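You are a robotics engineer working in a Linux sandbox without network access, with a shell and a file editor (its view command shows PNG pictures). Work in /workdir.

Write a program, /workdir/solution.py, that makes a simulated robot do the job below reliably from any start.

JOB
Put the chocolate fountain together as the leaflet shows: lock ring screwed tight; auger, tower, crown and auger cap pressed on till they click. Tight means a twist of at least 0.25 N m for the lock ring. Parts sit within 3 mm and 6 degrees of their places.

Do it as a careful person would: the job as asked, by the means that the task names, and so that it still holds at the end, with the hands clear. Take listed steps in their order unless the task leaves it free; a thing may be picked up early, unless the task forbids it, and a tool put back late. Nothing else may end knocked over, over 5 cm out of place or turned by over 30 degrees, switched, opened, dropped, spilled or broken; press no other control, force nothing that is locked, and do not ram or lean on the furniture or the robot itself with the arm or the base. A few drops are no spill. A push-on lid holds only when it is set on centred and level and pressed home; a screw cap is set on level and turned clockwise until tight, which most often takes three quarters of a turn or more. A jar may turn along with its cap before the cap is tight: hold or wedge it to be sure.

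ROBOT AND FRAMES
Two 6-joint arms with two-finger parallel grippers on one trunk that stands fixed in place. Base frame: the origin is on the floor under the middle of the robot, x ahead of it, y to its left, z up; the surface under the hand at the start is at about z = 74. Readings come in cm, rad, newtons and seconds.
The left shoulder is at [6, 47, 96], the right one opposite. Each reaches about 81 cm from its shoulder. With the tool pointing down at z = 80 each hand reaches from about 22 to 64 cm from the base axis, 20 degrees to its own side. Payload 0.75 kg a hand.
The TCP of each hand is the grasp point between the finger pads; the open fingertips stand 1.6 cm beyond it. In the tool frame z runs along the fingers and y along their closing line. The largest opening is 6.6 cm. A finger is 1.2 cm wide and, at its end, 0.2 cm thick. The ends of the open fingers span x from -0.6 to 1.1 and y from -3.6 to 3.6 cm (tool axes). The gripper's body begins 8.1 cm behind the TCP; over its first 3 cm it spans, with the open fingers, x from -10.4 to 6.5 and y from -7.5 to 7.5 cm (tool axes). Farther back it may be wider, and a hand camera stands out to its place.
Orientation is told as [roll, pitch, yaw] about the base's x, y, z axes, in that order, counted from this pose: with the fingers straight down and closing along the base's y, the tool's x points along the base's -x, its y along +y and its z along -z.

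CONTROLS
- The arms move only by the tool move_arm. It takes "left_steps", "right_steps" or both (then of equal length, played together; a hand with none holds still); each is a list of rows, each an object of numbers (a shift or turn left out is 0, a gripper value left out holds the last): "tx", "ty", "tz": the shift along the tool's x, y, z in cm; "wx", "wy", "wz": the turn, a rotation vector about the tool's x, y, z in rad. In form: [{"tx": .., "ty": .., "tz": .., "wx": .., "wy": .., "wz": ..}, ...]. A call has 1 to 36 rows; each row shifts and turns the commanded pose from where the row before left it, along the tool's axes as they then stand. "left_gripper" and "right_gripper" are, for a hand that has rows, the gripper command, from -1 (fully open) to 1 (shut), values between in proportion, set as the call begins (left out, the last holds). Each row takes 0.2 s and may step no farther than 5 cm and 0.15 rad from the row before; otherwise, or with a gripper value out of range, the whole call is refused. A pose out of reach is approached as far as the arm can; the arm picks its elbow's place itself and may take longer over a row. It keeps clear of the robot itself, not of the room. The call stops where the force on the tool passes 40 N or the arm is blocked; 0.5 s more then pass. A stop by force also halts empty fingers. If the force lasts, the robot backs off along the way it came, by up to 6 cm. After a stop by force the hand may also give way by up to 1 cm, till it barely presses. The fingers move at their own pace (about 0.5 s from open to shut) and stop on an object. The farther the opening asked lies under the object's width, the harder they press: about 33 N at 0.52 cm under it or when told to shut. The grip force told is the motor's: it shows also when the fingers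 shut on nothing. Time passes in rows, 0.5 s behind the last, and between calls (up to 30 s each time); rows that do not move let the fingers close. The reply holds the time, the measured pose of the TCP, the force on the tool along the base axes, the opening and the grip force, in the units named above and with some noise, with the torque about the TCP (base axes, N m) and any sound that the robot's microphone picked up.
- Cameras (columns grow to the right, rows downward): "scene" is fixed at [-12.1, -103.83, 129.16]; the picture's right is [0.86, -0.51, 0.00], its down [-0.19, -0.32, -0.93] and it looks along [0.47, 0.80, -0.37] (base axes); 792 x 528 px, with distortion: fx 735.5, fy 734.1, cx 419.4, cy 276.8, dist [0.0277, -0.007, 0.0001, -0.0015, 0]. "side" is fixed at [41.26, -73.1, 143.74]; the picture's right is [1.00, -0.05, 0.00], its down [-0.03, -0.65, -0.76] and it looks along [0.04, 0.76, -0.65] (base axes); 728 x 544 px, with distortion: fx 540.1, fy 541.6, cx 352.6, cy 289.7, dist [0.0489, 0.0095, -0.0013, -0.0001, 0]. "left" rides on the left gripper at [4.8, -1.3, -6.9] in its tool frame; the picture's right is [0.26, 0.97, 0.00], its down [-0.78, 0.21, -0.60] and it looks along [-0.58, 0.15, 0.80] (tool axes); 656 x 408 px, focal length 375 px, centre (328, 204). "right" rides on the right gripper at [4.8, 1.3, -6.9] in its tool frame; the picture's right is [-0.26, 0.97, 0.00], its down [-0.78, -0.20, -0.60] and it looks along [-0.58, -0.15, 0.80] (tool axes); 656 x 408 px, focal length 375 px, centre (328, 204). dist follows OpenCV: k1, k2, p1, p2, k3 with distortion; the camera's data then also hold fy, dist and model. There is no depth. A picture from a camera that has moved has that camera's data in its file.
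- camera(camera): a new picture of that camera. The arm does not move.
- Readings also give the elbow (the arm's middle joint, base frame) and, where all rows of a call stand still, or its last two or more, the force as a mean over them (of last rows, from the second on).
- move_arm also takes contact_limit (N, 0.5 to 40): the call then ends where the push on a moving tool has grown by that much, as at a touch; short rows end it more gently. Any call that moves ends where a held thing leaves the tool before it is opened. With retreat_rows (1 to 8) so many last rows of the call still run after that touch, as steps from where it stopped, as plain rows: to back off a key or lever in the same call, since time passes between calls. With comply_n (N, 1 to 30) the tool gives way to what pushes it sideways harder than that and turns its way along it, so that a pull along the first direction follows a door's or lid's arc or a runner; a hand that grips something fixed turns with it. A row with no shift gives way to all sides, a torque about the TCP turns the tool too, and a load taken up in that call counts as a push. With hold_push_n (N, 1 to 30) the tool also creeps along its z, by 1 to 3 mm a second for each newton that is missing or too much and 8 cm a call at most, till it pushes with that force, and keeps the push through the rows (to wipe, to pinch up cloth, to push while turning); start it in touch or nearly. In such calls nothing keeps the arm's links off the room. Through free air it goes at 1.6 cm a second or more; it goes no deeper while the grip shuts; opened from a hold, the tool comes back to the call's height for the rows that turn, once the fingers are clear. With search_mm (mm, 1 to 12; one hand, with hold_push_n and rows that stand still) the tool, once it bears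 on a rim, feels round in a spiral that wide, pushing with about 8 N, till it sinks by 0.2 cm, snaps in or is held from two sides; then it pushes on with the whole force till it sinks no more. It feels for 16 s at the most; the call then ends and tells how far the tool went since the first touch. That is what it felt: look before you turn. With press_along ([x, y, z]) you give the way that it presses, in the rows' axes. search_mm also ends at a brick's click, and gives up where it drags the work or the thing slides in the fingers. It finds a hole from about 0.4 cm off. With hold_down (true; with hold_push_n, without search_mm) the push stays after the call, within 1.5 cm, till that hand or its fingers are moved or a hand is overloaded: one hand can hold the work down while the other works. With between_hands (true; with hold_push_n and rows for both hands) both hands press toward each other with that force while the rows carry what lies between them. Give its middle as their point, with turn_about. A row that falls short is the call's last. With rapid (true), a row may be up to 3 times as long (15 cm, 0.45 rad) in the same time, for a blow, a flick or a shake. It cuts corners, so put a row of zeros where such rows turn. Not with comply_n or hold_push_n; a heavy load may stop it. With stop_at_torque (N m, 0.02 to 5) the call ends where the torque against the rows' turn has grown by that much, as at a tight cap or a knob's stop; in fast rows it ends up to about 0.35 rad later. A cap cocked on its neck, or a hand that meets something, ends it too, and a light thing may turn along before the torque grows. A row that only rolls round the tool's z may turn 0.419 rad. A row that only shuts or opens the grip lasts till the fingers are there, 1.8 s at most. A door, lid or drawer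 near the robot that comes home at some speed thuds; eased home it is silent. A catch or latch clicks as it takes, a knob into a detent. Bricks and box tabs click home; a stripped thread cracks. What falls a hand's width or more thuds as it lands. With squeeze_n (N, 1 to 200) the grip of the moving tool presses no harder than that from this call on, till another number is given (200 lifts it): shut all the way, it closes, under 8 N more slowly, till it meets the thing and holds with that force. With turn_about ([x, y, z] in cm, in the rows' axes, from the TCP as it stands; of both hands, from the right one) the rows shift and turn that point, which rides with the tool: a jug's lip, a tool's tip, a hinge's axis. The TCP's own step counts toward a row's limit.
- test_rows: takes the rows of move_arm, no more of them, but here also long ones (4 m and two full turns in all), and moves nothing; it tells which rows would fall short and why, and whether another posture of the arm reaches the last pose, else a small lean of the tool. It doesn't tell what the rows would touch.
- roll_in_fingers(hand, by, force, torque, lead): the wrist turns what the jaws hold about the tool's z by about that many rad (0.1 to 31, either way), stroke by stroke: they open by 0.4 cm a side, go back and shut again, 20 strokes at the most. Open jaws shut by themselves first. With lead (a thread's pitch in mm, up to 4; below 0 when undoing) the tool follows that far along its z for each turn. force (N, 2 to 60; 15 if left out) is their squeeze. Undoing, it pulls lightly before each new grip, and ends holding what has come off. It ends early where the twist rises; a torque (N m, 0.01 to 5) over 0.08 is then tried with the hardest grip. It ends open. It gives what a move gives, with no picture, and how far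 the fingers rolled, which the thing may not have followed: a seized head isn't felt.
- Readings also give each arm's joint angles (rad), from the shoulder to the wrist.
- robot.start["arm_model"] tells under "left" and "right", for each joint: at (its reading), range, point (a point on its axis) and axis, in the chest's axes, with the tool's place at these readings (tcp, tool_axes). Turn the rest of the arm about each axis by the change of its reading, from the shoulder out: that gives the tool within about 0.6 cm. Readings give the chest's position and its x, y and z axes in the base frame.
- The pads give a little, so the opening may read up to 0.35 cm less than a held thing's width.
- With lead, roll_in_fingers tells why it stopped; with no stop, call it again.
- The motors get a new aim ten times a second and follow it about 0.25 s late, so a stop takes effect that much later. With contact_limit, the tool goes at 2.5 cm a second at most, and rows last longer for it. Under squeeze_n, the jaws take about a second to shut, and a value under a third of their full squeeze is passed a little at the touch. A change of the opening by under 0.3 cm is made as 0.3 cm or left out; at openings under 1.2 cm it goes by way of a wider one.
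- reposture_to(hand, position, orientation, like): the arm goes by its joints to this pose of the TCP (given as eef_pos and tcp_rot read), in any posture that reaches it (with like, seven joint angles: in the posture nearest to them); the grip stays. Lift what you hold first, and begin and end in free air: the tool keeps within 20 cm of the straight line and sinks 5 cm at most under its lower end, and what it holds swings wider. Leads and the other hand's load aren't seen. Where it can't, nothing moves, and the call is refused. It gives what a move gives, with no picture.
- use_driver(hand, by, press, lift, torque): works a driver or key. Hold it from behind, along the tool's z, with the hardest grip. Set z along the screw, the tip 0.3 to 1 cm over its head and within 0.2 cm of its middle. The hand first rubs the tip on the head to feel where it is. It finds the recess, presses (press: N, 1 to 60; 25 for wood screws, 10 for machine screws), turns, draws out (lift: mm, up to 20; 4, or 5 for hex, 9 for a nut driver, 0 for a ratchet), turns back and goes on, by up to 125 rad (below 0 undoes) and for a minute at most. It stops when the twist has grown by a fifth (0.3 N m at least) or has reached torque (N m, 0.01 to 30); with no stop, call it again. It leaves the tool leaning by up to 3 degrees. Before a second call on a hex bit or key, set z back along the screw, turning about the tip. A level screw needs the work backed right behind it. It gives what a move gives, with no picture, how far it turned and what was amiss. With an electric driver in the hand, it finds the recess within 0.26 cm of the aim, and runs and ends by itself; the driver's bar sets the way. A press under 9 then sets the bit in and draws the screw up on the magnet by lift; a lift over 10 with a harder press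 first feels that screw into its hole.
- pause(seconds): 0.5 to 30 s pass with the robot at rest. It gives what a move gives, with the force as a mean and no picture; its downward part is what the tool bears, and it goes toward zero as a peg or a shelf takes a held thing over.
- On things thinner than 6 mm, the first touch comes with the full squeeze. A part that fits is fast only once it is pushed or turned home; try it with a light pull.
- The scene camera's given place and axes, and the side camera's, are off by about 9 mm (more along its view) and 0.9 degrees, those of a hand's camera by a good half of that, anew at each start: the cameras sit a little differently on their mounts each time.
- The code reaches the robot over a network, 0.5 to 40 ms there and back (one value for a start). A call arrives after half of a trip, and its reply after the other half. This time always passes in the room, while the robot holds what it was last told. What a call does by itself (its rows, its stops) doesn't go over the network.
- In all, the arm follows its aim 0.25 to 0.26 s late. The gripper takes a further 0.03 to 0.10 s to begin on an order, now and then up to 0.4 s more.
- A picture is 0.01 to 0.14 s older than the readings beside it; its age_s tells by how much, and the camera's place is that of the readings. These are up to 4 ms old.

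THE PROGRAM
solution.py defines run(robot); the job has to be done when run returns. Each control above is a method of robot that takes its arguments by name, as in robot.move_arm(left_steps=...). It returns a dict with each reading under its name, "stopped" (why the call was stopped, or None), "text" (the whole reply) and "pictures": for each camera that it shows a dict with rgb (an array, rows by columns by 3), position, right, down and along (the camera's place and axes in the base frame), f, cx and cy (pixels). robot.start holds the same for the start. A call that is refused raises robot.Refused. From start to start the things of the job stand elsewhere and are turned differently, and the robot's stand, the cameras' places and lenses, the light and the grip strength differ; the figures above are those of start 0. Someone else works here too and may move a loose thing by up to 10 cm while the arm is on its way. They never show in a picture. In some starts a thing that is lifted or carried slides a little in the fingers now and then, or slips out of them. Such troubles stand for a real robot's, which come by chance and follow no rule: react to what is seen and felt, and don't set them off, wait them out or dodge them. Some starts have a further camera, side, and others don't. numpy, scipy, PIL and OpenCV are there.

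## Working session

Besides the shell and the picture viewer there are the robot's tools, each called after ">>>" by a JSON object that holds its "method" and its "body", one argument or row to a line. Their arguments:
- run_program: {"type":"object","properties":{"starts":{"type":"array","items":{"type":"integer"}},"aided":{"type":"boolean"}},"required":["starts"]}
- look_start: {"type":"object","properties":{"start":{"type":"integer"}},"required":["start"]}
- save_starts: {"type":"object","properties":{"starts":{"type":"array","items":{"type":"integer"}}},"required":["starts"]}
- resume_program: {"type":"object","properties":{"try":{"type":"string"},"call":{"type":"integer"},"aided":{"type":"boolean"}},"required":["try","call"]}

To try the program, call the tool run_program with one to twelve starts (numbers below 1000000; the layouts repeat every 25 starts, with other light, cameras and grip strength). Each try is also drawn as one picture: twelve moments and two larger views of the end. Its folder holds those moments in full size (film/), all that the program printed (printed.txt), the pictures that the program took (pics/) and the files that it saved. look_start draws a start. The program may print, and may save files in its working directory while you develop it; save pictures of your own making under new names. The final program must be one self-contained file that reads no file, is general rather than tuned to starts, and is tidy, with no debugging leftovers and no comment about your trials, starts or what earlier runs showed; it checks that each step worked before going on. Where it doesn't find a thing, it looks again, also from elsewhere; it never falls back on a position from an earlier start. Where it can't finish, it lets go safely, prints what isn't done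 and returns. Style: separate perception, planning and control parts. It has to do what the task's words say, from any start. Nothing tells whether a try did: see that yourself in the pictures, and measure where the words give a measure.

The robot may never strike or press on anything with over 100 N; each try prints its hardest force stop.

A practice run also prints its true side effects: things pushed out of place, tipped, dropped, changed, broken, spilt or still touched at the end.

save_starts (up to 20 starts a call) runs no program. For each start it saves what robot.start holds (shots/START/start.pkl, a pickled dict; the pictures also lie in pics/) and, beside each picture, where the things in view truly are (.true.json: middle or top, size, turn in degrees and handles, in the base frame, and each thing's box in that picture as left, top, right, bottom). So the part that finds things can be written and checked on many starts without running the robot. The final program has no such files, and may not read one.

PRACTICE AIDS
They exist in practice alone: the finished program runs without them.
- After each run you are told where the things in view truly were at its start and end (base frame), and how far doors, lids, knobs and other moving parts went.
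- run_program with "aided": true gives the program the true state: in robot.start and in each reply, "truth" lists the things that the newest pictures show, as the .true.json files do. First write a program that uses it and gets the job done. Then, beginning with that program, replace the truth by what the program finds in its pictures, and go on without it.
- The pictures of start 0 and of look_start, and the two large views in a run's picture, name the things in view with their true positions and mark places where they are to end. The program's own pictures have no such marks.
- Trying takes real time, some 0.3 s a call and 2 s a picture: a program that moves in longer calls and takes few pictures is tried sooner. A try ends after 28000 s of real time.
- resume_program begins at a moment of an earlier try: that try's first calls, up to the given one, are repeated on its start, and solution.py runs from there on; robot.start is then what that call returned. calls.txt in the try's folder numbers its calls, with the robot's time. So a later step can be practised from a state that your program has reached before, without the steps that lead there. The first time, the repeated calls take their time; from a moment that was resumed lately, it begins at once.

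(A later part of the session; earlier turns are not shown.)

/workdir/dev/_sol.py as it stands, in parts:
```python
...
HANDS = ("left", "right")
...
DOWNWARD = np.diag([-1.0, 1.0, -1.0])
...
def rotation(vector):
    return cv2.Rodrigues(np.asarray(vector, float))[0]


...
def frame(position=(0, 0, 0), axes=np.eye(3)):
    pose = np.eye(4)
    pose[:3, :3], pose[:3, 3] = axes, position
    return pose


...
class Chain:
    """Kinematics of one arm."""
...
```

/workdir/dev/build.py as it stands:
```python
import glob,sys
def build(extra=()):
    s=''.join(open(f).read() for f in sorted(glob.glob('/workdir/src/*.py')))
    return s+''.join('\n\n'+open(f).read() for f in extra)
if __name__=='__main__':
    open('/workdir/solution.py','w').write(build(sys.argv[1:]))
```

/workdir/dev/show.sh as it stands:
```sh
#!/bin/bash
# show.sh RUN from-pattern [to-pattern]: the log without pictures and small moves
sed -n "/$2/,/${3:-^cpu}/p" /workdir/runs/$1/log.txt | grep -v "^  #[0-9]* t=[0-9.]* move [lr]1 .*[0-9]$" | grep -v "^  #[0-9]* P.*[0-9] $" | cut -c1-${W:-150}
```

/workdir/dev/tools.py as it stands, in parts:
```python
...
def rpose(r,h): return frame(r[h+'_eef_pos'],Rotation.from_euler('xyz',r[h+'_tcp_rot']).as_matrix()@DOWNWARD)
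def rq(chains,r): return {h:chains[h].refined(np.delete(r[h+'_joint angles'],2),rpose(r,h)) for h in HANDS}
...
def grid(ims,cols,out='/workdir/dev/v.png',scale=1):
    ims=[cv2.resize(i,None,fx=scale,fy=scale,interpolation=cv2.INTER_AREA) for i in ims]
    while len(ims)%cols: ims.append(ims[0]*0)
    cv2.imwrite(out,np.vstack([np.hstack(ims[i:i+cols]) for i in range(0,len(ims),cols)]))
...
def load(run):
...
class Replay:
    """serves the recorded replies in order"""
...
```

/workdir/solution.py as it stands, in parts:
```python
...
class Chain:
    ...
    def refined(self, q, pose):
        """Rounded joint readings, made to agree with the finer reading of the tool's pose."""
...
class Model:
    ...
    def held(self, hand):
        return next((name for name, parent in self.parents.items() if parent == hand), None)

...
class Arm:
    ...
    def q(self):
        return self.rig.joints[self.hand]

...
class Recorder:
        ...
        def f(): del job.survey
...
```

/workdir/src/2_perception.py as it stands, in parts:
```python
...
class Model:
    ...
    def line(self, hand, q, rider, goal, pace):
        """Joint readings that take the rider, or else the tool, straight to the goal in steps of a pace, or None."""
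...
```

```bash
cd /workdir/dev; ./show.sh 019_start0 "took" | head -130
```

```text
    took right tilt -75 cost 0.9 local (-0.12 0.01 -0.13 173.06 -0.03 -45.46)
== bring tower
REFUSED reposture_to it found no way there; nothing moved
  #14 t=379.2 repo r0 (53.34 -12.76 95.80) F(1 2 -4) T0.06 w 4.07 33.3
  #15 t=381.2 repo r0 (47.33 3.94 115.94) F(-0 2 -3) T0.10 w 4.07 33.1
  #16 t=382.1 repo r0 (46.09 4.24 108.26) F(1 -1 2) T0.11 w 4.07 33.0
== watch left 2.6983356869375594
  #18 t=385.6 repo l0 (52.11 23.33 90.96) F(-8 2 0) T-0.04 w 6.55 0.0
  #20 P5 l base:0.80/89 basin:0.76/267 tower:0.82/40 lock ring:0.83/76 auger:0.79/208 NOT ['tower']
    > tower mid(0.01 -0.21 27.72) foot(-0.01 -0.27) lean(0.2 0.5) TRUE(0.0 -0.2 27.8) tilt 1 yaw -129.0 baseyaw -89.0
  #21 t=387.2 move r2 (46.09 4.18 106.29) F(1 0 1) T0.05 w 4.07 32.5
    > tower mid(0.12 -0.24 25.97) foot(0.10 -0.26) lean(0.1 0.2) TRUE(0.1 -0.2 26.0) tilt 0 yaw -130.0 baseyaw -89.0
== watch left 1.127539360142663
  #24 t=390.4 repo l0 (45.00 26.87 94.81) F(7 -2 -2) T-0.03 w 6.55 0.0
  #25 t=393.2 repo l0 (31.72 14.38 94.66) F(4 -5 -1) T0.04 w 6.55 0.1
    > tower mid(0.10 -0.26 25.90) foot(0.10 -0.30) lean(0.0 0.4) TRUE(0.1 -0.2 25.8) tilt 0 yaw -130.0 baseyaw -89.0
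    settled True (-0.04 -0.14 0.14) (-0.4 -0.2) q (54 24 86 33 -9 148)
== thread tower right auger 14.3 0.18
  #31 t=397.8 move r4 (46.24 4.10 103.73) F(2 -1 2) T0.04 w 4.07 32.6
    > tower mid(0.28 -0.28 23.38) foot(0.27 -0.26) lean(0.1 -0.2) TRUE(0.3 -0.3 23.3) tilt 0 yaw -132.0 baseyaw -89.0
    settled True (0.04 -0.07 0.07) (-0.2 -0.2) q (54 26 89 30 -14 152)
    > tower mid(-0.05 -0.03 23.25) foot(-0.08 -0.02) lean(0.2 -0.1) TRUE(-0.1 0.0 23.2) tilt 0 yaw -131.0 baseyaw -89.0
    settled True (0.04 -0.03 0.05) (-0.1 -0.2) q (54 26 89 30 -14 152)
  #37 t=401.3 move r4 (45.86 4.35 102.50) F(1 2 2) T0.05 w 4.07 33.1
    > tower mid(-0.11 -0.06 22.17) foot(-0.08 -0.04) lean(-0.2 -0.1) TRUE(-0.1 0.0 22.2) tilt 0 yaw -132.0 baseyaw -89.0
== thread tower right base 10.0 0.12
  #40 t=405.5 move r15 (45.97 4.40 90.63) F(-4 -6 2) T0.03 w 4.07 33.0
    > tower mid(0.04 -0.03 10.24) foot(0.03 -0.03) lean(0.1 -0.0) TRUE(0.0 0.0 10.2) tilt 0 yaw -135.0 baseyaw -89.0
    settled True (-0.00 0.03 0.11) (-0.0 -0.0) q (56 40 93 22 -32 163)
    > tower mid(0.06 -0.02 10.25) foot(0.05 -0.01) lean(0.1 -0.1) TRUE(0.0 0.0 10.3) tilt 0 yaw -135.0 baseyaw -89.0
    settled True (-0.03 0.03 0.10) (-0.1 -0.0) q (56 40 93 22 -32 163)
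  #45 t=407.8 move r4 (46.00 4.56 90.10) F(-5 -7 5) T0.00 w 4.07 33.0
    > tower mid(0.12 0.15 9.74) foot(0.04 0.11) lean(0.7 0.4) TRUE(0.1 0.2 9.8) tilt 1 yaw -134.0 baseyaw -89.0
    > tower mid(0.07 0.00 10.18) foot(0.04 -0.04) lean(0.2 0.3) TRUE(0.0 0.0 10.2) tilt 0 yaw -134.0 baseyaw -89.0
    settled True (-0.03 -0.01 -0.03) (-0.0 0.2) q (56 40 93 21 -34 164)
    > tower mid(0.02 -0.00 10.37) foot(0.03 0.02) lean(-0.0 -0.2) TRUE(0.0 0.0 10.5) tilt 0 yaw -134.0 baseyaw -89.0
    settled True (-0.03 -0.01 -0.02) (-0.1 0.2) q (56 40 93 21 -34 164)
  #55 t=412.9 move r4 (45.90 4.61 90.18) F(-5 -8 5) T-0.05 w 4.05 32.9
    > tower mid(0.01 0.21 9.80) foot(-0.03 0.20) lean(0.4 0.1) TRUE(0.0 0.2 9.8) tilt 0 yaw -134.0 baseyaw -89.0
    > tower mid(-0.09 -0.06 10.20) foot(-0.10 -0.09) lean(0.0 0.2) TRUE(-0.1 -0.1 10.2) tilt 0 yaw -134.0 baseyaw -89.0
    settled True (0.01 -0.01 -0.00) (0.0 -0.0) q (56 40 93 20 -35 165)
    > tower mid(-0.01 0.01 10.35) foot(-0.02 0.00) lean(0.1 0.0) TRUE(0.0 0.0 10.3) tilt 0 yaw -134.0 baseyaw -89.0
    settled True (0.02 -0.03 -0.00) (-0.0 -0.1) q (56 40 93 20 -35 165)
  #65 t=418.1 move r4 (45.91 4.53 89.91) F(-4 -5 1) T-0.04 w 4.05 32.3
    > tower mid(0.02 0.15 9.39) foot(-0.03 0.08) lean(0.4 0.6) TRUE(0.0 0.1 9.5) tilt 1 yaw -134.0 baseyaw -89.0
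  #68 t=419.6 move r2 (45.84 4.38 89.34) F(0 2 3) T-0.01 w 4.05 32.4
== press tower right
  #69 t=421.0 move r4 (45.86 4.33 89.30) F(3 5 6) T-0.04 w 4.05 32.5
  #70 t=422.3 move r4 (45.87 4.26 89.28) F(1 2 14) T0.05 w 4.03 31.5
  #71 t=423.7 move r4 (45.92 4.19 89.20) F(7 8 16) T0.18 w 4.03 31.9 heard: snap
  #72 t=424.8 move r3 (45.89 4.23 89.23) F(3 6 -4) T-0.18 w 4.03 31.8
    > tower mid(-0.08 -0.18 8.84) foot(-0.09 -0.02) lean(0.1 -1.4) TRUE(0.0 -0.2 9.0) tilt 1 yaw -135.0 baseyaw -89.0
== let_go tower
  #76 t=427.9 move r5 (41.75 0.37 91.00) F(5 6 -4) T0.09 w 6.14 0.0
    > tower mid(-0.04 0.00 8.80) foot(-0.03 0.02) lean(-0.1 -0.2) TRUE(0.0 0.0 8.8) tilt 0 yaw -135.0 baseyaw -89.0
== mount large tier
== take large tier
  #79 t=432.4 repo l0 (27.90 39.83 106.02) F(0 -1 -4) T0.04 w 6.55 0.1
  #81 t=434.6 repo r0 (41.77 0.33 100.14) F(1 -0 -4) T-0.01 w 6.61 0.0
  #82 t=437.3 repo r0 (34.72 -21.03 82.48) F(4 2 -5) T-0.18 w 6.61 0.0
  #84 t=438.9 move r4 (35.63 -18.22 80.07) F(-4 -3 4) T0.11 w 6.61 0.0
  #86 t=440.2 move r3 (36.18 -16.38 78.68) F(-4 -3 3) T0.11 w 6.61 0.0
    settled True (0.07 0.01 0.09) (0.1 -0.3) q (29 32 131 -58 -46 17)
  #90 t=444.2 move r5 (35.53 -16.15 83.28) F(4 1 -7) T0.00 w 4.93 33.1
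    took right tilt 55 cost 0.3 local (0.07 -0.06 0.04 62.14 -0.28 43.11)
== bring large tier
  #92 t=445.8 repo r0 (36.88 -15.41 91.53) F(5 2 -4) T-0.13 w 4.93 32.9
  #93 t=447.4 repo r0 (29.11 5.25 125.37) F(-0 -2 -5) T0.03 w 4.93 32.7
REFUSED reposture_to it found no way there; nothing moved
  #94 t=449.2 repo r0 (43.17 5.84 119.75) F(-2 -7 -0) T0.08 w 4.93 32.7
  #95 t=450.6 repo r0 (45.70 4.68 106.69) F(-6 -10 -4) T-0.03 w 4.93 33.2
== watch left 2.2903995082164927
  #96 t=453.0 repo l0 (51.39 21.68 98.98) F(-9 2 -1) T0.03 w 6.55 0.2
    > large tier mid(-0.11 0.07 28.18) foot(-0.13 0.10) lean(0.5 -1.1) TRUE(-0.1 0.1 28.0) tilt 1 yaw 71.0 baseyaw -89.0
  #99 t=454.5 move r2 (45.69 4.82 104.43) F(0 3 2) T-0.03 w 4.93 33.4
    > large tier mid(-0.01 0.09 25.86) foot(-0.04 0.09) lean(1.0 -0.0) TRUE(-0.1 0.0 25.8) tilt 1 yaw 71.0 baseyaw -89.0
== watch left 0.7196031814215963
  #102 t=458.1 repo l0 (33.67 18.87 95.08) F(4 -4 -1) T0.02 w 6.55 0.1
    > large tier mid(0.01 0.02 25.67) foot(-0.03 0.02) lean(1.1 0.2) TRUE(-0.1 0.0 25.7) tilt 1 yaw 71.0 baseyaw -89.0
    settled True (-0.11 -0.02 0.44) (0.5 0.2) q (53 27 72 -8 25 8)
== thread large tier right tower 5.41 0.06
  #106 t=462.9 move r14 (45.69 4.72 93.13) F(-1 1 2) T-0.03 w 4.93 32.6
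    > large tier mid(-0.11 0.03 14.55) foot(-0.12 0.05) lean(0.4 -0.8) TRUE(-0.1 0.0 14.5) tilt 0 yaw 73.0 baseyaw -89.0
    settled False (-0.02 0.02 0.04) (-0.3 0.0) q (53 34 83 -11 6 11)
    > large tier mid(-0.01 -0.07 14.53) foot(0.00 -0.07) lean(-0.4 -0.0) TRUE(0.0 -0.1 14.5) tilt 1 yaw 74.0 baseyaw -89.0
    settled False (0.03 0.06 0.10) (-0.1 0.1) q (53 34 83 -10 6 10)
  #131 t=480.9 move r4 (45.79 4.57 92.01) F(1 0 2) T-0.01 w 4.93 32.4
    > large tier mid(0.01 -0.10 13.45) foot(0.03 -0.09) lean(-0.4 -0.3) TRUE(-0.1 -0.1 13.3) tilt 0 yaw 74.0 baseyaw -89.0
  #134 t=483.3 move r6 (45.98 4.59 89.67) F(1 5 3) T-0.02 w 4.93 32.6
  #135 P54 r large tier:0.83/152 (disturbed) tower:0.99/155 (disturbed) 
    > large tier mid(0.11 -0.18 10.90) foot(0.12 -0.17) lean(-0.6 -0.5) TRUE(-0.1 0.0 10.8) tilt 1 yaw 74.0 baseyaw -89.0
== let_go large tier
  #138 t=487.2 move r5 (42.58 0.61 93.13) F(5 7 -2) T0.01 w 6.61 0.1
    > large tier mid(0.01 -0.08 10.85) foot(0.01 -0.06) lean(-0.2 -0.4) TRUE(0.0 -0.1 10.8) tilt 0 yaw 73.0 baseyaw -89.0
== mount medium tier
== take medium tier
  #141 t=491.6 repo l0 (27.86 39.79 105.98) F(-0 -0 -2) T0.06 w 6.55 0.1
  #143 t=493.6 repo r0 (46.72 -14.73 86.52) F(5 4 -4) T0.02 w 6.61 0.0
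  #144 t=494.9 repo r0 (48.45 -14.83 82.34) F(0 -2 2) T0.01 w 6.61 0.1
  #146 t=496.3 move r4 (51.02 -13.66 80.18) F(-6 -4 2) T-0.06 w 6.61 0.1
  #147 P59 r medium tier:0.82/283 (disturbed) 
  #148 t=497.6 move r3 (52.37 -12.57 78.05) F(-6 -4 4) T-0.08 w 6.61 0.1
    settled True (-0.02 0.01 0.07) (0.0 0.2) q (39 42 102 28 -17 -22)
  #151 t=500.7 move r5 (52.32 -12.30 82.77) F(5 3 -6) T-0.04 w 4.27 32.9
    took right tilt 50 cost 0.0 local (0.13 -0.05 -0.01 23.86 0.10 19.42)
== bring medium tier
  #153 t=502.3 repo r0 (57.05 -11.94 119.10) F(-0 0 -5) T-0.04 w 4.27 32.8
  #154 t=503.9 repo r0 (45.99 4.75 106.23) F(-8 -10 -4) T0.06 w 4.27 33.1
== watch left 2.352332885214525
  #155 t=506.4 repo l0 (50.46 17.91 97.58) F(-9 3 -1) T-0.07 w 6.55 0.0
    > medium tier mid(0.09 -0.05 28.10) foot(0.09 -0.05) lean(0.0 -0.1) TRUE(0.1 -0.1 27.9) tilt 0 yaw -59.0 baseyaw -89.0
  #158 t=507.9 move r2 (46.00 4.84 103.82) F(0 2 2) T-0.04 w 4.27 32.6
    > medium tier mid(0.02 0.07 25.65) foot(0.01 0.07) lean(0.6 0.1) TRUE(0.0 0.0 25.5) tilt 1 yaw -59.0 baseyaw -89.0
== watch left 0.7815365584196282
  #161 t=511.2 repo l0 (37.71 14.59 97.22) F(6 -3 -2) T-0.06 w 6.55 0.1
    > medium tier mid(0.01 0.02 25.59) foot(-0.01 0.02) lean(0.6 0.1) TRUE(0.0 0.0 25.5) tilt 1 yaw -59.0 baseyaw -89.0
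    settled True (0.04 -0.05 0.37) (-0.1 -0.5) q (52 30 66 3 33 -4)
== thread medium tier right tower 9.1 0.06
  #164 t=514.4 move r10 (45.85 4.56 96.44) F(1 2 2) T-0.02 w 4.27 33.0
    > medium tier mid(-0.09 -0.23 18.23) foot(-0.10 -0.23) lean(0.2 0.1) TRUE(-0.2 -0.2 18.2) tilt 0 yaw -59.0 baseyaw -89.0
    settled True (-0.02 0.02 0.02) (-0.2 0.5) q (52 32 76 4 19 -5)
  #173 P71 l basin:0.76/71 large tier:0.79/103 medium tier:0.85/107 tower:0.85/85 (disturbed) 
    > medium tier mid(0.03 -0.06 18.32) foot(0.04 -0.05) lean(-0.3 -0.3) TRUE(-0.1 0.0 18.2) tilt 0 yaw -58.0 baseyaw -89.0
    settled True (-0.03 -0.00 -0.02) (-0.6 0.6) q (52 32 76 6 19 -9)
  #180 t=526.0 move r4 (45.83 4.92 96.23) F(-1 -3 6) T-0.02 w 4.27 32.9
    > medium tier mid(-0.07 0.15 18.06) foot(-0.04 0.14) lean(-1.3 0.2) TRUE(-0.2 0.1 17.9) tilt 1 yaw -57.0 baseyaw -89.0
    > medium tier mid(-0.28 0.05 18.39) foot(-0.30 0.06) lean(0.7 -0.4) TRUE(-0.4 0.1 18.4) tilt 1 yaw -57.0 baseyaw -89.0
    settled True (-0.03 0.02 0.15) (0.4 -0.4) q (52 33 75 7 21 -9)
  #194 P77 l basin:0.76/71 large tier:0.79/107 medium tier:0.68/107 tower:0.74/43 (disturbed) 
    > medium tier mid(-0.03 0.05 17.96) foot(-0.03 0.04) lean(-0.0 0.5) TRUE(0.0 0.0 17.9) tilt 1 yaw -57.0 baseyaw -89.0
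```

```bash
cd /workdir/dev; ./show.sh 019_start0 "#194 P77" | grep -v "repo\|watch" | cut -c1-130 | grep "==\|>\|heard\|cpu\|took" | awk 'NR<200' | grep -v "== mount\|== take\|== bring" | tail -52
```

```text
    > medium tier mid(-0.03 0.05 17.96) foot(-0.03 0.04) lean(-0.0 0.5) TRUE(0.0 0.0 17.9) tilt 1 yaw -57.0 baseyaw -89.0
    > medium tier mid(0.35 0.02 18.00) foot(0.27 0.01) lean(3.0 0.1) TRUE(0.3 0.0 17.9) tilt 3 yaw -61.0 baseyaw -89.0
    > medium tier mid(-0.01 0.23 18.25) foot(-0.04 0.22) lean(1.0 0.4) TRUE(-0.1 0.2 18.2) tilt 1 yaw -60.0 baseyaw -89.0
    > medium tier mid(0.09 0.01 18.39) foot(0.05 -0.00) lean(1.3 0.4) TRUE(0.0 0.0 18.4) tilt 2 yaw -61.0 baseyaw -89.0
    > medium tier mid(-0.01 -0.00 17.23) foot(-0.05 0.00) lean(1.3 -0.2) TRUE(-0.1 0.0 17.2) tilt 1 yaw -62.0 baseyaw -89.0
    > medium tier mid(0.06 0.04 14.81) foot(0.03 0.05) lean(1.0 -0.4) TRUE(0.0 0.0 14.7) tilt 1 yaw -61.0 baseyaw -89.0
== let_go medium tier
    > medium tier mid(0.02 0.05 14.78) foot(0.02 0.06) lean(-0.0 -0.3) TRUE(0.0 0.1 14.7) tilt 0 yaw -61.0 baseyaw -89.0
    took right tilt 45 cost 0.4 local (-0.01 -0.00 0.05 -63.21 -0.32 -63.93)
    > small tier mid(0.27 -0.13 27.10) foot(0.26 -0.15) lean(0.5 0.8) TRUE(0.2 0.0 27.1) tilt 1 yaw 97.0 baseyaw -89.0
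    > small tier mid(0.26 -0.33 24.79) foot(0.24 -0.36) lean(0.9 1.3) TRUE(0.2 -0.2 24.7) tilt 2 yaw 96.0 baseyaw -89.0
    > small tier mid(0.26 -0.31 24.64) foot(0.23 -0.34) lean(1.0 1.4) TRUE(0.2 -0.2 24.6) tilt 2 yaw 96.0 baseyaw -89.0
== thread small tier right tower 12.13 0.05
    > small tier mid(0.02 -0.15 21.03) foot(-0.01 -0.16) lean(0.9 0.4) TRUE(-0.1 -0.1 20.9) tilt 1 yaw 96.0 baseyaw -89.0
    > small tier mid(0.00 0.01 21.27) foot(-0.00 0.02) lean(0.4 -0.4) TRUE(-0.1 0.1 21.1) tilt 0 yaw 97.0 baseyaw -89.0
    > small tier mid(0.08 -0.09 20.23) foot(0.08 -0.09) lean(0.2 0.0) TRUE(0.0 -0.1 20.1) tilt 0 yaw 97.0 baseyaw -89.0
    > small tier mid(0.05 0.05 18.47) foot(0.04 0.06) lean(0.3 -0.5) TRUE(0.0 0.1 18.4) tilt 0 yaw 97.0 baseyaw -89.0
== let_go small tier
    > small tier mid(0.02 0.02 18.46) foot(0.02 0.04) lean(0.1 -0.5) TRUE(0.0 0.1 18.4) tilt 0 yaw 97.0 baseyaw -89.0
    took right tilt 45 cost 0.0 local (0.04 0.04 -0.08 9.50 0.40 10.46)
    > crown mid(-0.32 0.25 27.68) foot(-0.33 0.25) lean(0.1 0.2) TRUE(-0.3 0.4 27.7) tilt 0 yaw -135.0 baseyaw -89.0
    > crown mid(0.01 0.12 25.97) foot(0.01 0.12) lean(-0.1 0.1) TRUE(0.0 0.2 26.0) tilt 1 yaw -135.0 baseyaw -89.0
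    > crown mid(0.04 0.10 25.92) foot(0.04 0.10) lean(0.0 0.1) TRUE(0.0 0.2 25.9) tilt 1 yaw -135.0 baseyaw -89.0
== thread crown right tower 13.48 0.07
    > crown mid(0.08 0.03 22.39) foot(0.08 0.02) lean(0.2 0.1) TRUE(0.0 0.1 22.3) tilt 0 yaw -136.0 baseyaw -89.0
    > crown mid(0.03 -0.00 22.79) foot(0.02 -0.01) lean(0.4 0.1) TRUE(0.0 0.0 22.8) tilt 0 yaw -136.0 baseyaw -89.0
    > crown mid(0.12 0.20 22.22) foot(0.08 0.14) lean(2.0 2.7) TRUE(0.1 0.2 22.2) tilt 3 yaw -136.0 baseyaw -89.0
    > crown mid(0.04 0.18 22.92) foot(0.02 0.18) lean(0.7 0.1) TRUE(0.0 0.2 22.9) tilt 1 yaw -136.0 baseyaw -89.0
    > crown mid(0.05 -0.05 22.60) foot(0.03 -0.05) lean(0.8 0.3) TRUE(0.0 0.0 22.6) tilt 0 yaw -137.0 baseyaw -89.0
    > crown mid(-0.01 -0.09 21.51) foot(-0.02 -0.09) lean(0.4 -0.1) TRUE(-0.1 -0.1 21.5) tilt 0 yaw -137.0 baseyaw -89.0
== press crown right
  #347 t=663.6 move r4 (45.98 4.80 98.85) F(-1 -1 16) T0.01 w 5.22 32.4 heard: snap
    > crown mid(0.01 -0.05 21.38) foot(-0.00 -0.04) lean(0.3 -0.2) TRUE(0.0 0.0 21.4) tilt 0 yaw -137.0 baseyaw -89.0
== let_go crown
    > crown mid(0.03 -0.05 21.36) foot(0.02 -0.05) lean(0.4 -0.0) TRUE(0.0 0.0 21.4) tilt 0 yaw -137.0 baseyaw -89.0
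    took left tilt 20 cost 0.1 local (0.07 -0.02 -0.06 -20.76 0.79 -56.52)
    > auger cap mid(-0.38 -0.31 28.12) foot(-0.37 -0.32) lean(-0.7 0.6) TRUE(-0.3 -0.4 28.1) tilt 1 yaw 50.0 baseyaw -89.0
    > auger cap mid(0.14 0.13 26.06) foot(0.14 0.13) lean(0.0 -0.2) TRUE(0.2 0.1 25.9) tilt 0 yaw 51.0 baseyaw -89.0
    > auger cap mid(0.23 0.04 25.91) foot(0.22 0.05) lean(0.2 -0.3) TRUE(0.2 0.1 25.9) tilt 0 yaw 51.0 baseyaw -89.0
== thread auger cap left auger 16.6 0.06
    > auger cap mid(0.26 0.23 25.63) foot(0.29 0.24) lean(-1.7 -0.3) TRUE(0.2 0.3 25.6) tilt 2 yaw 50.0 baseyaw -89.0
    > auger cap mid(-0.09 0.08 25.57) foot(-0.08 0.08) lean(-0.6 -0.2) TRUE(-0.1 0.1 25.6) tilt 1 yaw 49.0 baseyaw -89.0
    > auger cap mid(-0.01 -0.09 24.99) foot(0.01 -0.10) lean(-1.4 0.6) TRUE(-0.1 -0.1 25.0) tilt 2 yaw 49.0 baseyaw -89.0
    > auger cap mid(-0.12 -0.01 25.67) foot(-0.10 -0.01) lean(-1.0 0.3) TRUE(-0.2 0.0 25.7) tilt 1 yaw 49.0 baseyaw -89.0
    > auger cap mid(-0.12 0.05 25.55) foot(-0.11 0.05) lean(-0.6 -0.1) TRUE(-0.2 0.1 25.6) tilt 1 yaw 50.0 baseyaw -89.0
    > auger cap mid(0.01 -0.02 24.65) foot(0.03 -0.01) lean(-1.0 -0.1) TRUE(0.0 0.0 24.6) tilt 1 yaw 50.0 baseyaw -89.0
== press auger cap left
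  #409 t=713.1 move l4 (46.39 5.15 100.72) F(1 -2 17) T0.02 w 2.38 32.9 heard: snap
    > auger cap mid(-0.00 -0.02 24.19) foot(0.02 -0.02) lean(-1.7 0.0) TRUE(-0.1 0.0 24.2) tilt 1 yaw 50.0 baseyaw -89.0
== let_go auger cap
    > auger cap mid(0.00 -0.02 24.20) foot(0.01 -0.02) lean(-0.6 -0.3) TRUE(0.0 0.0 24.2) tilt 0 yaw 50.0 baseyaw -89.0
cpu 64.41636899400001
```

View /workdir/runs/019_start0/film.png

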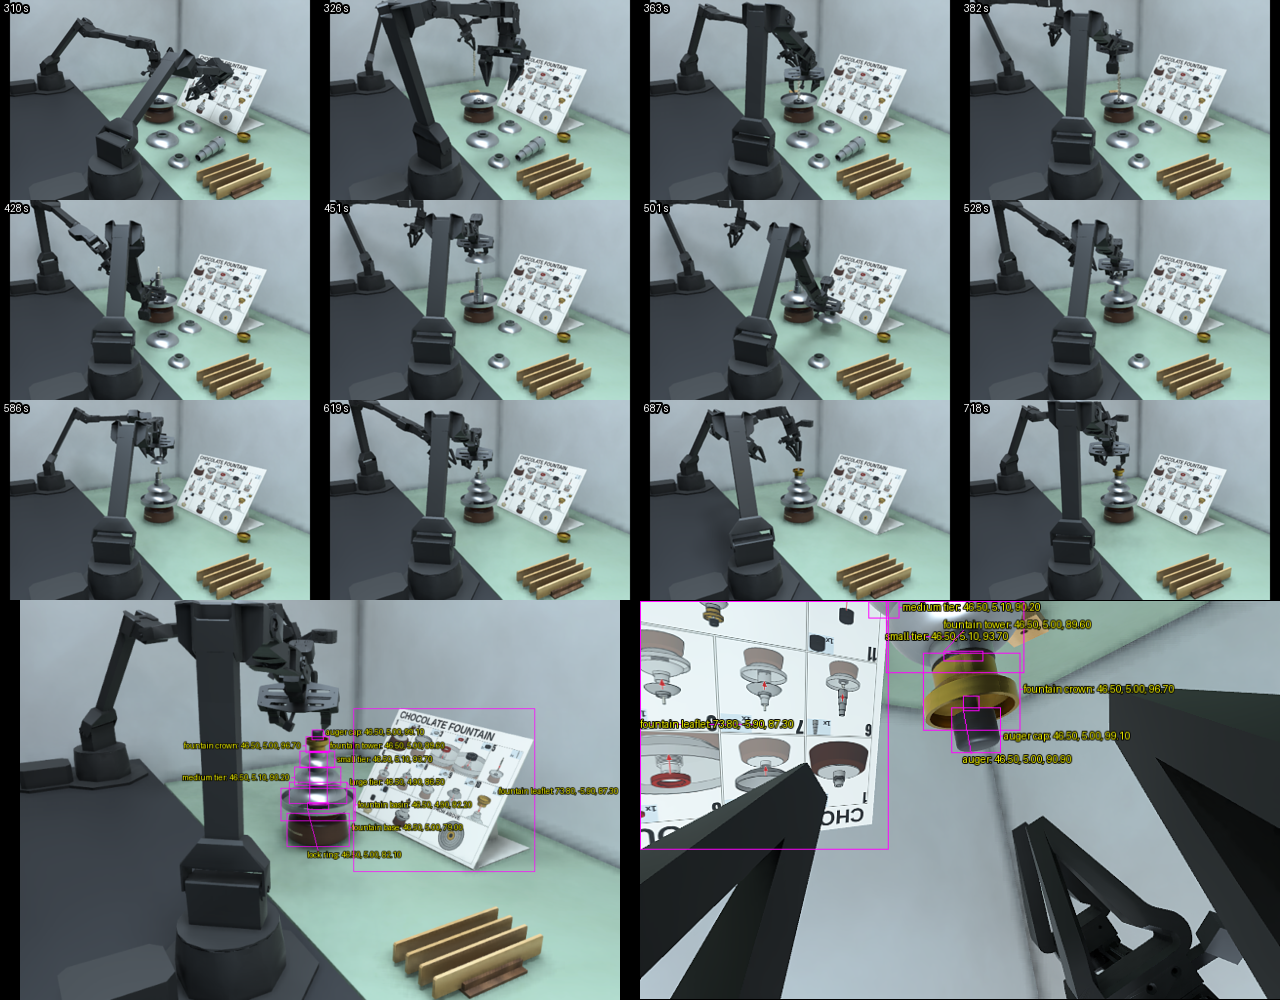

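```bash
cd /workdir/dev; cat > a3.py <<'E'
import sys,pickle,io,types,numpy as np
out=[]
for run in sys.argv[1:]:
    mod=types.ModuleType('sol'); G=mod.__dict__; G.update({'OFFLINE':1,'sys':type('S',(),{'stdout':io.StringIO()})}); sys.modules['sol']=mod
    exec(compile(open(f'/workdir/runs/{run}/solution.py').read(),'sol','exec'),G)
    import tools
    A=G['Arm']; f=A.send
    def send(s,aims,*a,**k):
        q0=s.q.copy(); a0=s.chain.refined(s.q,s.aim); r=f(s,aims,*a,**k)
        if len(aims):
            fr=sys._getframe(1).f_locals
            out.append(dict(hand=s.hand,q0=q0,a0=a0,a1=aims[-1],q1=s.q.copy(),goal=fr['path'][-1] if 'path' in fr else None,free=fr.get('free'),n=len(aims),bias=s.bias,band=s.band,load=s.model.held(s.hand)))
        return r
    A.send=send
    R=tools.Replay(run)
    try: G['run'](R)
    except R.End: print('diverged',R.i)
pickle.dump(out,open('moves.pkl','wb')); print(len(out))
E
python a3.py 019_start0 2>&1 | tail -2
cat > a4.py <<'E'
import pickle,numpy as np
np.set_printoptions(linewidth=200,suppress=True,precision=2)
M=pickle.load(open('moves.pkl','rb')); D=np.degrees
for j in range(6):
    rows={'cont':[],'rev':[],'rest':[],'idle':[]}
    for p,m in zip(M,M[1:]):
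        if not m['free'] or m['goal'] is None or p['hand']!=m['hand'] or abs(p['q1']-m['q0']).max()>1e-3 or abs(m['q0'][4])<.25 and j in(3,5): continue
        want=D(m['goal']-m['q0'])[j]; miss=D(m['goal']-m['q1'])[j]; last=D(p['q1']-p['q0'])[j]
        k='idle' if abs(want)<1e-4 else 'rest' if abs(last)<.02 else 'cont' if want*last>0 else 'rev'
        rows[k].append((want,miss*(np.sign(want) if k!='idle' else 1),D(m['a1']-m['a0'])[j]-D(m['q1']-m['q0'])[j]))
    print(j+1,' | '.join(f"{k} n{len(v)} miss {np.mean([x[1] for x in v]):.2f}+-{np.std([x[1] for x in v]):.2f}"+(f" incr+-{np.std([x[2] for x in v]):.2f}" if k=='cont' else '') for k,v in rows.items() if v))
for j in (0,1,2):
    print('joint',j+1,'(want, got, aim-q after)')
    print(' '.join('(%.2f %.2f %.2f)'%(D(m['goal']-m['q0'])[j],D(m['q1']-m['q0'])[j],D(m['a1']-m['q1'])[j]) for m in M if m['load']=='large tier' and m['free'])[:900])
E
python a4.py
```

```text
diverged 395
178
1 cont n11 miss 0.04+-0.11 incr+-0.18 | rev n5 miss 0.05+-0.08 | rest n5 miss 0.12+-0.24 | idle n105 miss -0.00+-0.03
2 cont n16 miss -0.03+-0.18 incr+-0.19 | rev n26 miss 0.11+-0.18 | rest n4 miss -0.08+-0.07 | idle n80 miss 0.01+-0.09
3 cont n16 miss 0.06+-0.31 incr+-0.43 | rev n7 miss 0.15+-0.32 | rest n2 miss 0.25+-0.19 | idle n101 miss 0.02+-0.31
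4 cont n31 miss -0.05+-0.37 incr+-0.44 | rev n51 miss 0.04+-0.43 | rest n5 miss -0.05+-0.29 | idle n12 miss -0.05+-0.23
5 cont n46 miss -0.09+-0.31 incr+-0.30 | rev n64 miss 0.00+-0.25 | rest n8 miss -0.22+-0.28 | idle n8 miss 0.20+-1.03
6 cont n21 miss 0.03+-0.40 incr+-0.48 | rev n39 miss 0.06+-0.55 | rest n6 miss 0.45+-0.36 | idle n33 miss -0.02+-0.19
joint 1 (want, got, aim-q after)
(0.08 0.51 0.06) (-0.06 -0.09 -0.38) (0.00 0.01 -0.11) (-0.61 -0.58 -0.41) (0.00 -0.07 -0.05) (0.00 0.02 -0.14) (0.00 -0.02 -0.10) (0.00 0.02 -0.14) (0.00 -0.03 -0.09) (0.00 0.04 -0.16) (0.00 -0.03 -0.09) (0.00 0.00 -0.12) (0.00 -0.04 -0.08) (0.00 0.04 -0.16) (0.00 0.00 -0.12) (0.00 0.00 -0.12) (0.00 0.03 -0.15) (0.00 0.00 -0.12) (0.00 -0.05 -0.07) (0.00 0.01 -0.13) (0.00 -0.02 -0.10) (0.00 0.07 -0.19) (0.00 -0.05 -0.07) (0.00 -0.03 -0.09)
joint 2 (want, got, aim-q after)
(-10.08 -9.78 -1.77) (0.87 0.87 -0.47) (-0.45 0.02 -2.01) (6.43 6.54 -0.77) (0.00 0.00 -1.40) (0.00 -0.07 -1.33) (0.00 0.08 -1.47) (0.00 -0.00 -1.39) (0.00 -0.03 -1.37) (0.00 0.03 -1.43) (0.00 -0.07 -1.33) (0.00 -0.00 -1.40) (0.00 0.03 -1.43) (0.00 0.02 -1.42) (0.00 -0.03 -1.37) (0.00 0.03 -1.43) (0.00 0.00 -1.40) (0.00 0.00 -1.40) (0.00 -0.01 -1.38) (0.00 0.03 -1.43) (0.00 -0.01 -1.39) (0.00 -0.03 -1.37) (0.00 0.02 -1.42) (0.00 -0.00 -1.40)
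joint 3 (want, got, aim-q after)
(1.58 1.93 -0.12) (2.52 2.58 -0.43) (0.56 0.41 -0.27) (11.44 11.24 -0.09) (0.00 0.03 -0.89) (0.00 0.09 -0.95) (0.00 -0.05 -0.81) (0.00 -0.07 -0.79) (0.00 0.06 -0.92) (0.00 0.03 -0.89) (0.00 0.10 -0.96) (0.00 -0.01 -0.85) (0.00 -0.10 -0.76) (0.00 -0.01 -0.85) (0.00 0.04 -0.90) (0.00 -0.10 -0.76) (0.00 -0.03 -0.84) (0.00 0.00 -0.86) (0.00 0.06 -0.92) (0.00 0.00 -0.86) (0.00 0.00 -0.86) (0.00 0.02 -0.88) (0.00 0.01 -0.87) (0.00 0.01 -0.87)
```

```bash
cd /workdir/dev; cat > a4.py <<'E'
from tools import *
D=np.degrees
def moves(run):
    L=load(run); ch={h:Chain(h,L[0][2]) for h in HANDS}; aim={}; last=None; out=[]
    for n,k,r in L[1:]:
        if isinstance(r,str): continue
        q=rq(ch,r)
        if n=='reposture_to': aim[k['hand']]=frame(k['position'],Rotation.from_euler('xyz',k['orientation']).as_matrix()@DOWNWARD)
        if n=='move_arm':
            h='left' if 'left_steps' in k else 'right'
            if h in aim:
                a0=aim[h]
                for row in k[h+'_steps']:
                    v=np.array([row.get(x,0) for x in('tx','ty','tz','wx','wy','wz')]); aim[h]=aim[h]@frame(v[:3],rotation(v[3:]))
                f=lambda q,a: ch[h].refined(ch[h].refined(ch[h].refined(q,a),a),a)
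                out.append(dict(h=h,t=r['t'],q0=last[h],q1=q[h],a0=f(last[h],a0),a1=f(q[h],aim[h]),n=len(k[h+'_steps']),w=r[h+'_width']))
                if r['stopped']: aim[h]=rpose(r,h)
        last=q
    return out
if __name__=='__main__':
    M=moves(sys.argv[1])
    for m in M:
        if float(sys.argv[2])<m['t']<float(sys.argv[3]): print(m['t'],m['n'],'dq',D(m['q1']-m['q0']),'lag',D(m['a1']-m['q1']),'q5 %.0f'%D(m['q1'][4]))
E
python a4.py 019_start0 650 664; echo; python a4.py 019_start0 692 712
```

```text
Traceback (most recent call last):
  File "/workdir/dev/a4.py", line 21, in <module>
    M=moves(sys.argv[1])
  File "/workdir/dev/a4.py", line 7, in moves
    q=rq(ch,r)
  File "/workdir/dev/tools.py", line 16, in rq
    def rq(chains,r): return {h:chains[h].refined(np.delete(r[h+'_joint angles'],2),rpose(r,h)) for h in HANDS}
                                                            ~^^^^^^^^^^^^^^^^^^^
KeyError: 'left_joint angles'
Traceback (most recent call last):
  File "/workdir/dev/a4.py", line 21, in <module>
    M=moves(sys.argv[1])
  File "/workdir/dev/a4.py", line 7, in moves
    q=rq(ch,r)
  File "/workdir/dev/tools.py", line 16, in rq
    def rq(chains,r): return {h:chains[h].refined(np.delete(r[h+'_joint angles'],2),rpose(r,h)) for h in HANDS}
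                                                            ~^^^^^^^^^^^^^^^^^^^
KeyError: 'left_joint angles'
```

```bash
cd /workdir/dev; python - <<'E'
from tools import *
L=load('019_start0')
for i,(n,k,r) in enumerate(L[:8]): print(n,list(r.keys())[:30] if not isinstance(r,str) else r)
E
```

```text
start ['stopped', 'text', 't', 'left_eef_pos', 'left_tcp_rot', 'left_contact_force', 'left_wrist_torque', 'left_width', 'left_finger_force', 'left_joint angles', 'left_elbow', 'right_eef_pos', 'right_tcp_rot', 'right_contact_force', 'right_wrist_torque', 'right_width', 'right_finger_force', 'right_joint angles', 'right_elbow', 'chest position', 'chest axes', 'arm_model']
reposture_to ['stopped', 'text', 't', 'left_eef_pos', 'left_tcp_rot', 'left_contact_force', 'left_wrist_torque', 'left_width', 'left_finger_force', 'left_joint angles', 'left_elbow', 'right_eef_pos', 'right_tcp_rot', 'right_contact_force', 'right_wrist_torque', 'right_width', 'right_finger_force', 'right_joint angles', 'right_elbow', 'chest position', 'chest axes', 'truth', 'pictures']
move_arm ['stopped', 'text', 't', 'left_eef_pos', 'left_tcp_rot', 'left_contact_force', 'left_mean force', 'left_wrist_torque', 'left_width', 'left_finger_force', 'left_joint angles', 'left_elbow', 'right_eef_pos', 'right_tcp_rot', 'right_contact_force', 'right_mean force', 'right_wrist_torque', 'right_width', 'right_finger_force', 'right_joint angles', 'right_elbow', "right joints allow a turn about the tool's z of", 'chest position', 'chest axes', 'truth', 'pictures']
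reposture_to ['stopped', 'text', 't', 'left_eef_pos', 'left_tcp_rot', 'left_contact_force', 'left_wrist_torque', 'left_width', 'left_finger_force', 'left_joint angles', 'left_elbow', 'right_eef_pos', 'right_tcp_rot', 'right_contact_force', 'right_wrist_torque', 'right_width', 'right_finger_force', 'right_joint angles', 'right_elbow', 'chest position', 'chest axes', 'truth', 'pictures']
camera ['stopped', 'text', 'taken', 'truth', 'pictures']
move_arm ['stopped', 'text', 't', 'left_eef_pos', 'left_tcp_rot', 'left_contact_force', 'left_wrist_torque', 'left_width', 'left_finger_force', 'left_joint angles', 'left_elbow', 'right_eef_pos', 'right_tcp_rot', 'right_contact_force', 'right_wrist_torque', 'right_width', 'right_finger_force', 'right_joint angles', 'right_elbow', "right joints allow a turn about the tool's z of", 'chest position', 'chest axes', 'truth', 'pictures']
camera ['stopped', 'text', 'taken', 'truth', 'pictures']
move_arm ['stopped', 'text', 't', 'left_eef_pos', 'left_tcp_rot', 'left_contact_force', 'left_wrist_torque', 'left_width', 'left_finger_force', 'left_joint angles', 'left_elbow', 'right_eef_pos', 'right_tcp_rot', 'right_contact_force', 'right_wrist_torque', 'right_width', 'right_finger_force', 'right_joint angles', 'right_elbow', "right joints allow a turn about the tool's z of", 'chest position', 'chest axes', 'truth', 'pictures']
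```

```bash
cd /workdir/dev; sed -i 's/if isinstance(r,str): continue/if isinstance(r,str) or n=="camera": continue/' a4.py; python a4.py 019_start0 650 664 | tr -s ' '; echo; python a4.py 019_start0 695 712 | tr -s ' '
```

```text
651.4 5 dq [-0.02 0.39 0.89 0.71 -2.09 -0.52] lag [-0.17 -0.69 0.64 -0.02 -0.55 -0.18] q5 33
653.0 2 dq [-0.09 -1.96 3.61 1.52 -4.78 -0.97] lag [-0.45 -2.6 0.55 0.12 -0.96 -0.32] q5 29
654.1 1 dq [-0.02 -0.49 1.02 -0.17 -0.95 -0.02] lag [-0.2 -2.49 0.49 -0.49 -0.72 1. ] q5 28
654.9 1 dq [ 0.01 -0.01 0.12 -0.74 0.25 0.96] lag [-0.22 -0.52 -0.58 0.1 -0.14 0.18] q5 28
655.6 1 dq [ 0.01 0.27 -0.15 -0.32 -0.03 0.21] lag [-0.22 -0.56 -0.31 0.94 -0.77 -1.13] q5 28
656.3 1 dq [ 0.02 -0.03 0.08 -0.04 -0.4 0.06] lag [-0.24 -1.45 -0.55 1.04 -0.24 -1.19] q5 28
657.1 1 dq [-0.03 -0.03 0.07 1.76 0.22 -1.69] lag [-0.18 -1.46 -0.53 -0.66 0.1 0.54] q5 28
657.8 1 dq [ 0.01 0.04 -0.07 -1.17 0.18 1.4 ] lag [-0.23 -1.53 -0.39 0.1 -0.58 0.16] q5 28
659.5 4 dq [ 0.07 0.1 2.28 0.06 -3.03 -0.05] lag [ 0.01 -0.38 -0.03 0.54 -0.13 -0.72] q5 25
661.0 1 dq [-0.14 0.1 -0.02 1.3 -0.28 -1.16] lag [-0.07 -0.32 -0.45 -1.1 -0.53 1.04] q5 25
662.3 4 dq [ 0.15 0.05 0.02 -1.22 -0.16 1.02] lag [-0.37 0.36 0.99 0.91 0.72 -1.06] q5 24
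663.6 4 dq [ 0.05 -0.09 0.3 -0.04 -0.16 -0.09] lag [-0.26 1.35 1.35 -0.43 1.17 0.16] q5 24

695.2 1 dq [ 0.02 -0.07 -0.21 0.84 0.65 0.02] lag [-0.05 -1.06 -0.84 0.29 -0.1 -0.17] q5 74
695.9 1 dq [-0.01 0.29 0.05 0.06 -0.05 -0.03] lag [-0.02 -0.42 -1.1 0.26 -0.08 -0.12] q5 74
696.7 1 dq [-0.04 0.12 -0.35 0.26 0.02 -0.1 ] lag [ 0. -2.16 -0.7 0.09 -0.15 -0.05] q5 74
697.6 1 dq [-0. 0.02 -1.04 -0.08 0.93 -0.79] lag [-0.03 -1.33 -0.01 -0.07 -0.58 -0.09] q5 75
698.3 1 dq [ 0.01 -0. 0.13 0.01 -0.41 -0.01] lag [-0.04 -1.3 0.08 0.18 -0.3 0.02] q5 75
699.2 1 dq [ 0.01 -0.01 0.97 -0.01 -0.56 -0.03] lag [-0.04 -1.3 -0.59 0.07 0.17 0.04] q5 74
699.9 1 dq [-0. -0.01 -0.16 -0.02 0.46 0.02] lag [-0.03 -1.29 -0.79 0.08 -0.19 -0.01] q5 75
701.8 4 dq [ 0. -0.69 2.51 0.2 -2.91 -0.03] lag [-0.04 -1.78 -0.22 0.1 0.02 -0.23] q5 72
703.2 1 dq [-0.01 0.3 -1.94 0.09 2.16 0.02] lag [-0.02 -0.32 -1.5 -0.03 0.34 -0. ] q5 74
704.7 1 dq [ 0.03 0.26 -0.11 -0.23 0.53 0.11] lag [-0.06 -0.49 -0.94 0.02 -0.32 -0.09] q5 74
705.4 1 dq [-0.03 -0.4 -0.15 0.05 -0.31 -0.04] lag [-0. -1.82 -0.9 0.06 -0.18 0.06] q5 74
706.2 1 dq [0.03 0.4 0.03 0.02 0.13 0.34] lag [-0.06 -0.39 -1.07 0.09 0.06 0.24] q5 74
706.9 1 dq [ 0.01 0.06 -0.19 -0.06 0.29 0.14] lag [-0.04 -1.19 -0.86 -0.03 -0.19 -0.12] q5 74
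708.8 4 dq [-0.01 0.04 1.67 -0.13 -1.89 0.05] lag [-0.03 -2.26 0.55 0.22 -0.97 -0.29] q5 73
710.4 2 dq [-0.03 -0.81 2.22 0.27 -2.21 -0.11] lag [-0.23 -1.41 -0.45 0.15 0.05 -0.14] q5 70
711.8 4 dq [ 0.09 0.06 -0.02 -0.42 -0.06 0.12] lag [-0.12 0.41 -0.02 -0.09 0.27 -0.24] q5 70
```

```bash
cd /workdir/dev; sed -i "s/w=r\[h+'_width'\]))/w=r[h+'_width'],tau=ch[h].jacobian(q[h]).T@-np.r_[np.array(r[h+'_contact_force'])\/100,r[h+'_wrist_torque']],J=ch[h].jacobian(q[h])))/" a4.py; cat > a5.py <<'E'
from a4 import *
M=moves('019_start0')
import matplotlib; matplotlib.use('Agg'); import matplotlib.pyplot as P
fig,ax=P.subplots(2,6,figsize=(16,5.5))
for i,h in enumerate(HANDS):
    m=[x for x in M if x['h']==h and abs(x['q1'][4])>.3]
    lag=D([x['a1']-x['q1'] for x in m]); tau=np.array([x['tau'] for x in m]); dq=D([x['q1']-x['q0'] for x in m])
    for j in range(6): ax[i,j].scatter(lag[:,j],tau[:,j],c=np.clip(dq[:,j],-.3,.3),cmap='coolwarm',s=12); ax[i,j].set_title(f'{h} q{j+1}'); ax[i,j].grid()
P.tight_layout(); P.savefig('v.png',dpi=90)
E
python a5.py 2>&1 | tail -1
```

```text
ModuleNotFoundError: No module named 'matplotlib'
```

View /workdir/dev/v.png

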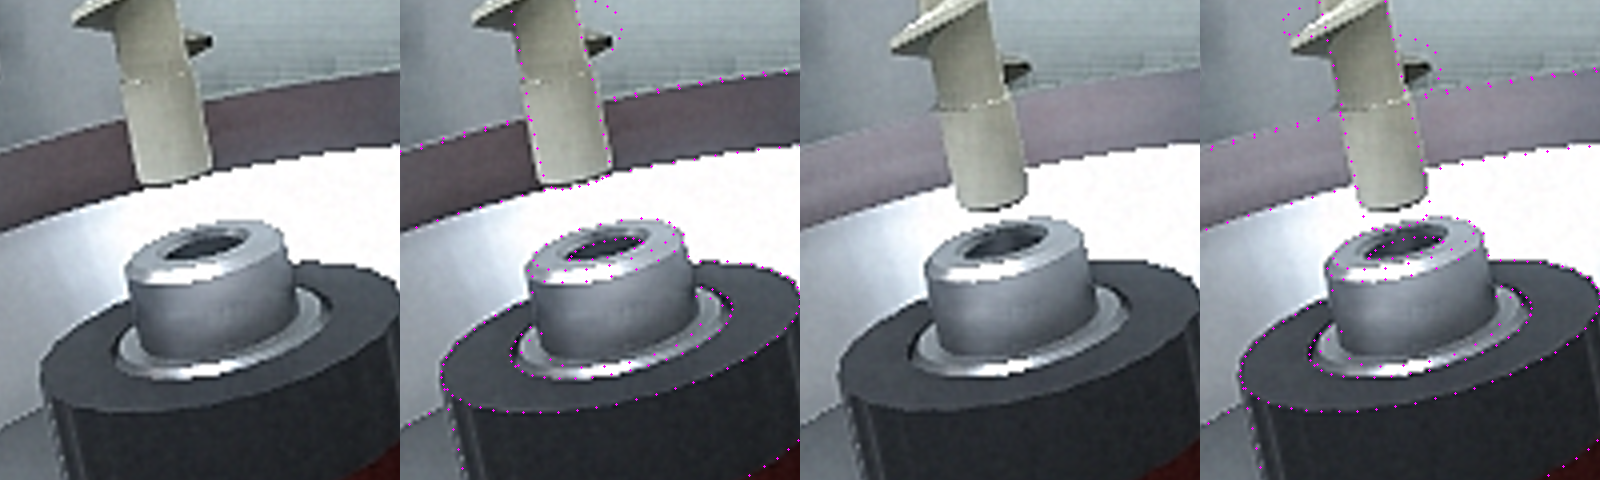

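```bash
cd /workdir/dev; cat >> tools.py <<'E'
def scatter(x,y,c,title,size=250):
    im=np.full((size,size,3),255,np.uint8); lx,hx,ly,hy=min(x.min(),0),max(x.max(),0),min(y.min(),0),max(y.max(),0)
    f=lambda a,b:(int(10+(a-lx)/(hx-lx+1e-9)*(size-20)),int(size-10-(b-ly)/(hy-ly+1e-9)*(size-40)))
    cv2.line(im,f(lx,0),f(hx,0),(200,200,200)); cv2.line(im,f(0,ly),f(0,hy),(200,200,200))
    for a,b,k in zip(x,y,c): cv2.circle(im,f(a,b),2,(0,0,255) if k>.1 else (255,0,0) if k<-.1 else (120,120,120),-1)
    cv2.putText(im,f'{title} x{lx:.1f}..{hx:.1f} y{ly:.2f}..{hy:.2f}',(2,14),0,.42,(0,0,0)); return im
E
cat > a5.py <<'E'
from a4 import *
M=moves('019_start0'); ims=[]
for i,h in enumerate(HANDS):
    m=[x for x in M if x['h']==h and abs(x['q1'][4])>.3]
    lag=D([x['a1']-x['q1'] for x in m]); tau=np.array([x['tau'] for x in m]); dq=D([x['q1']-x['q0'] for x in m])
    for j in range(6): ims.append(scatter(lag[:,j],tau[:,j],dq[:,j],f'{h[0]}{j+1}'))
grid(ims,6)
E
python a5.py 2>&1 | tail -1
```

```text
(no output)
```

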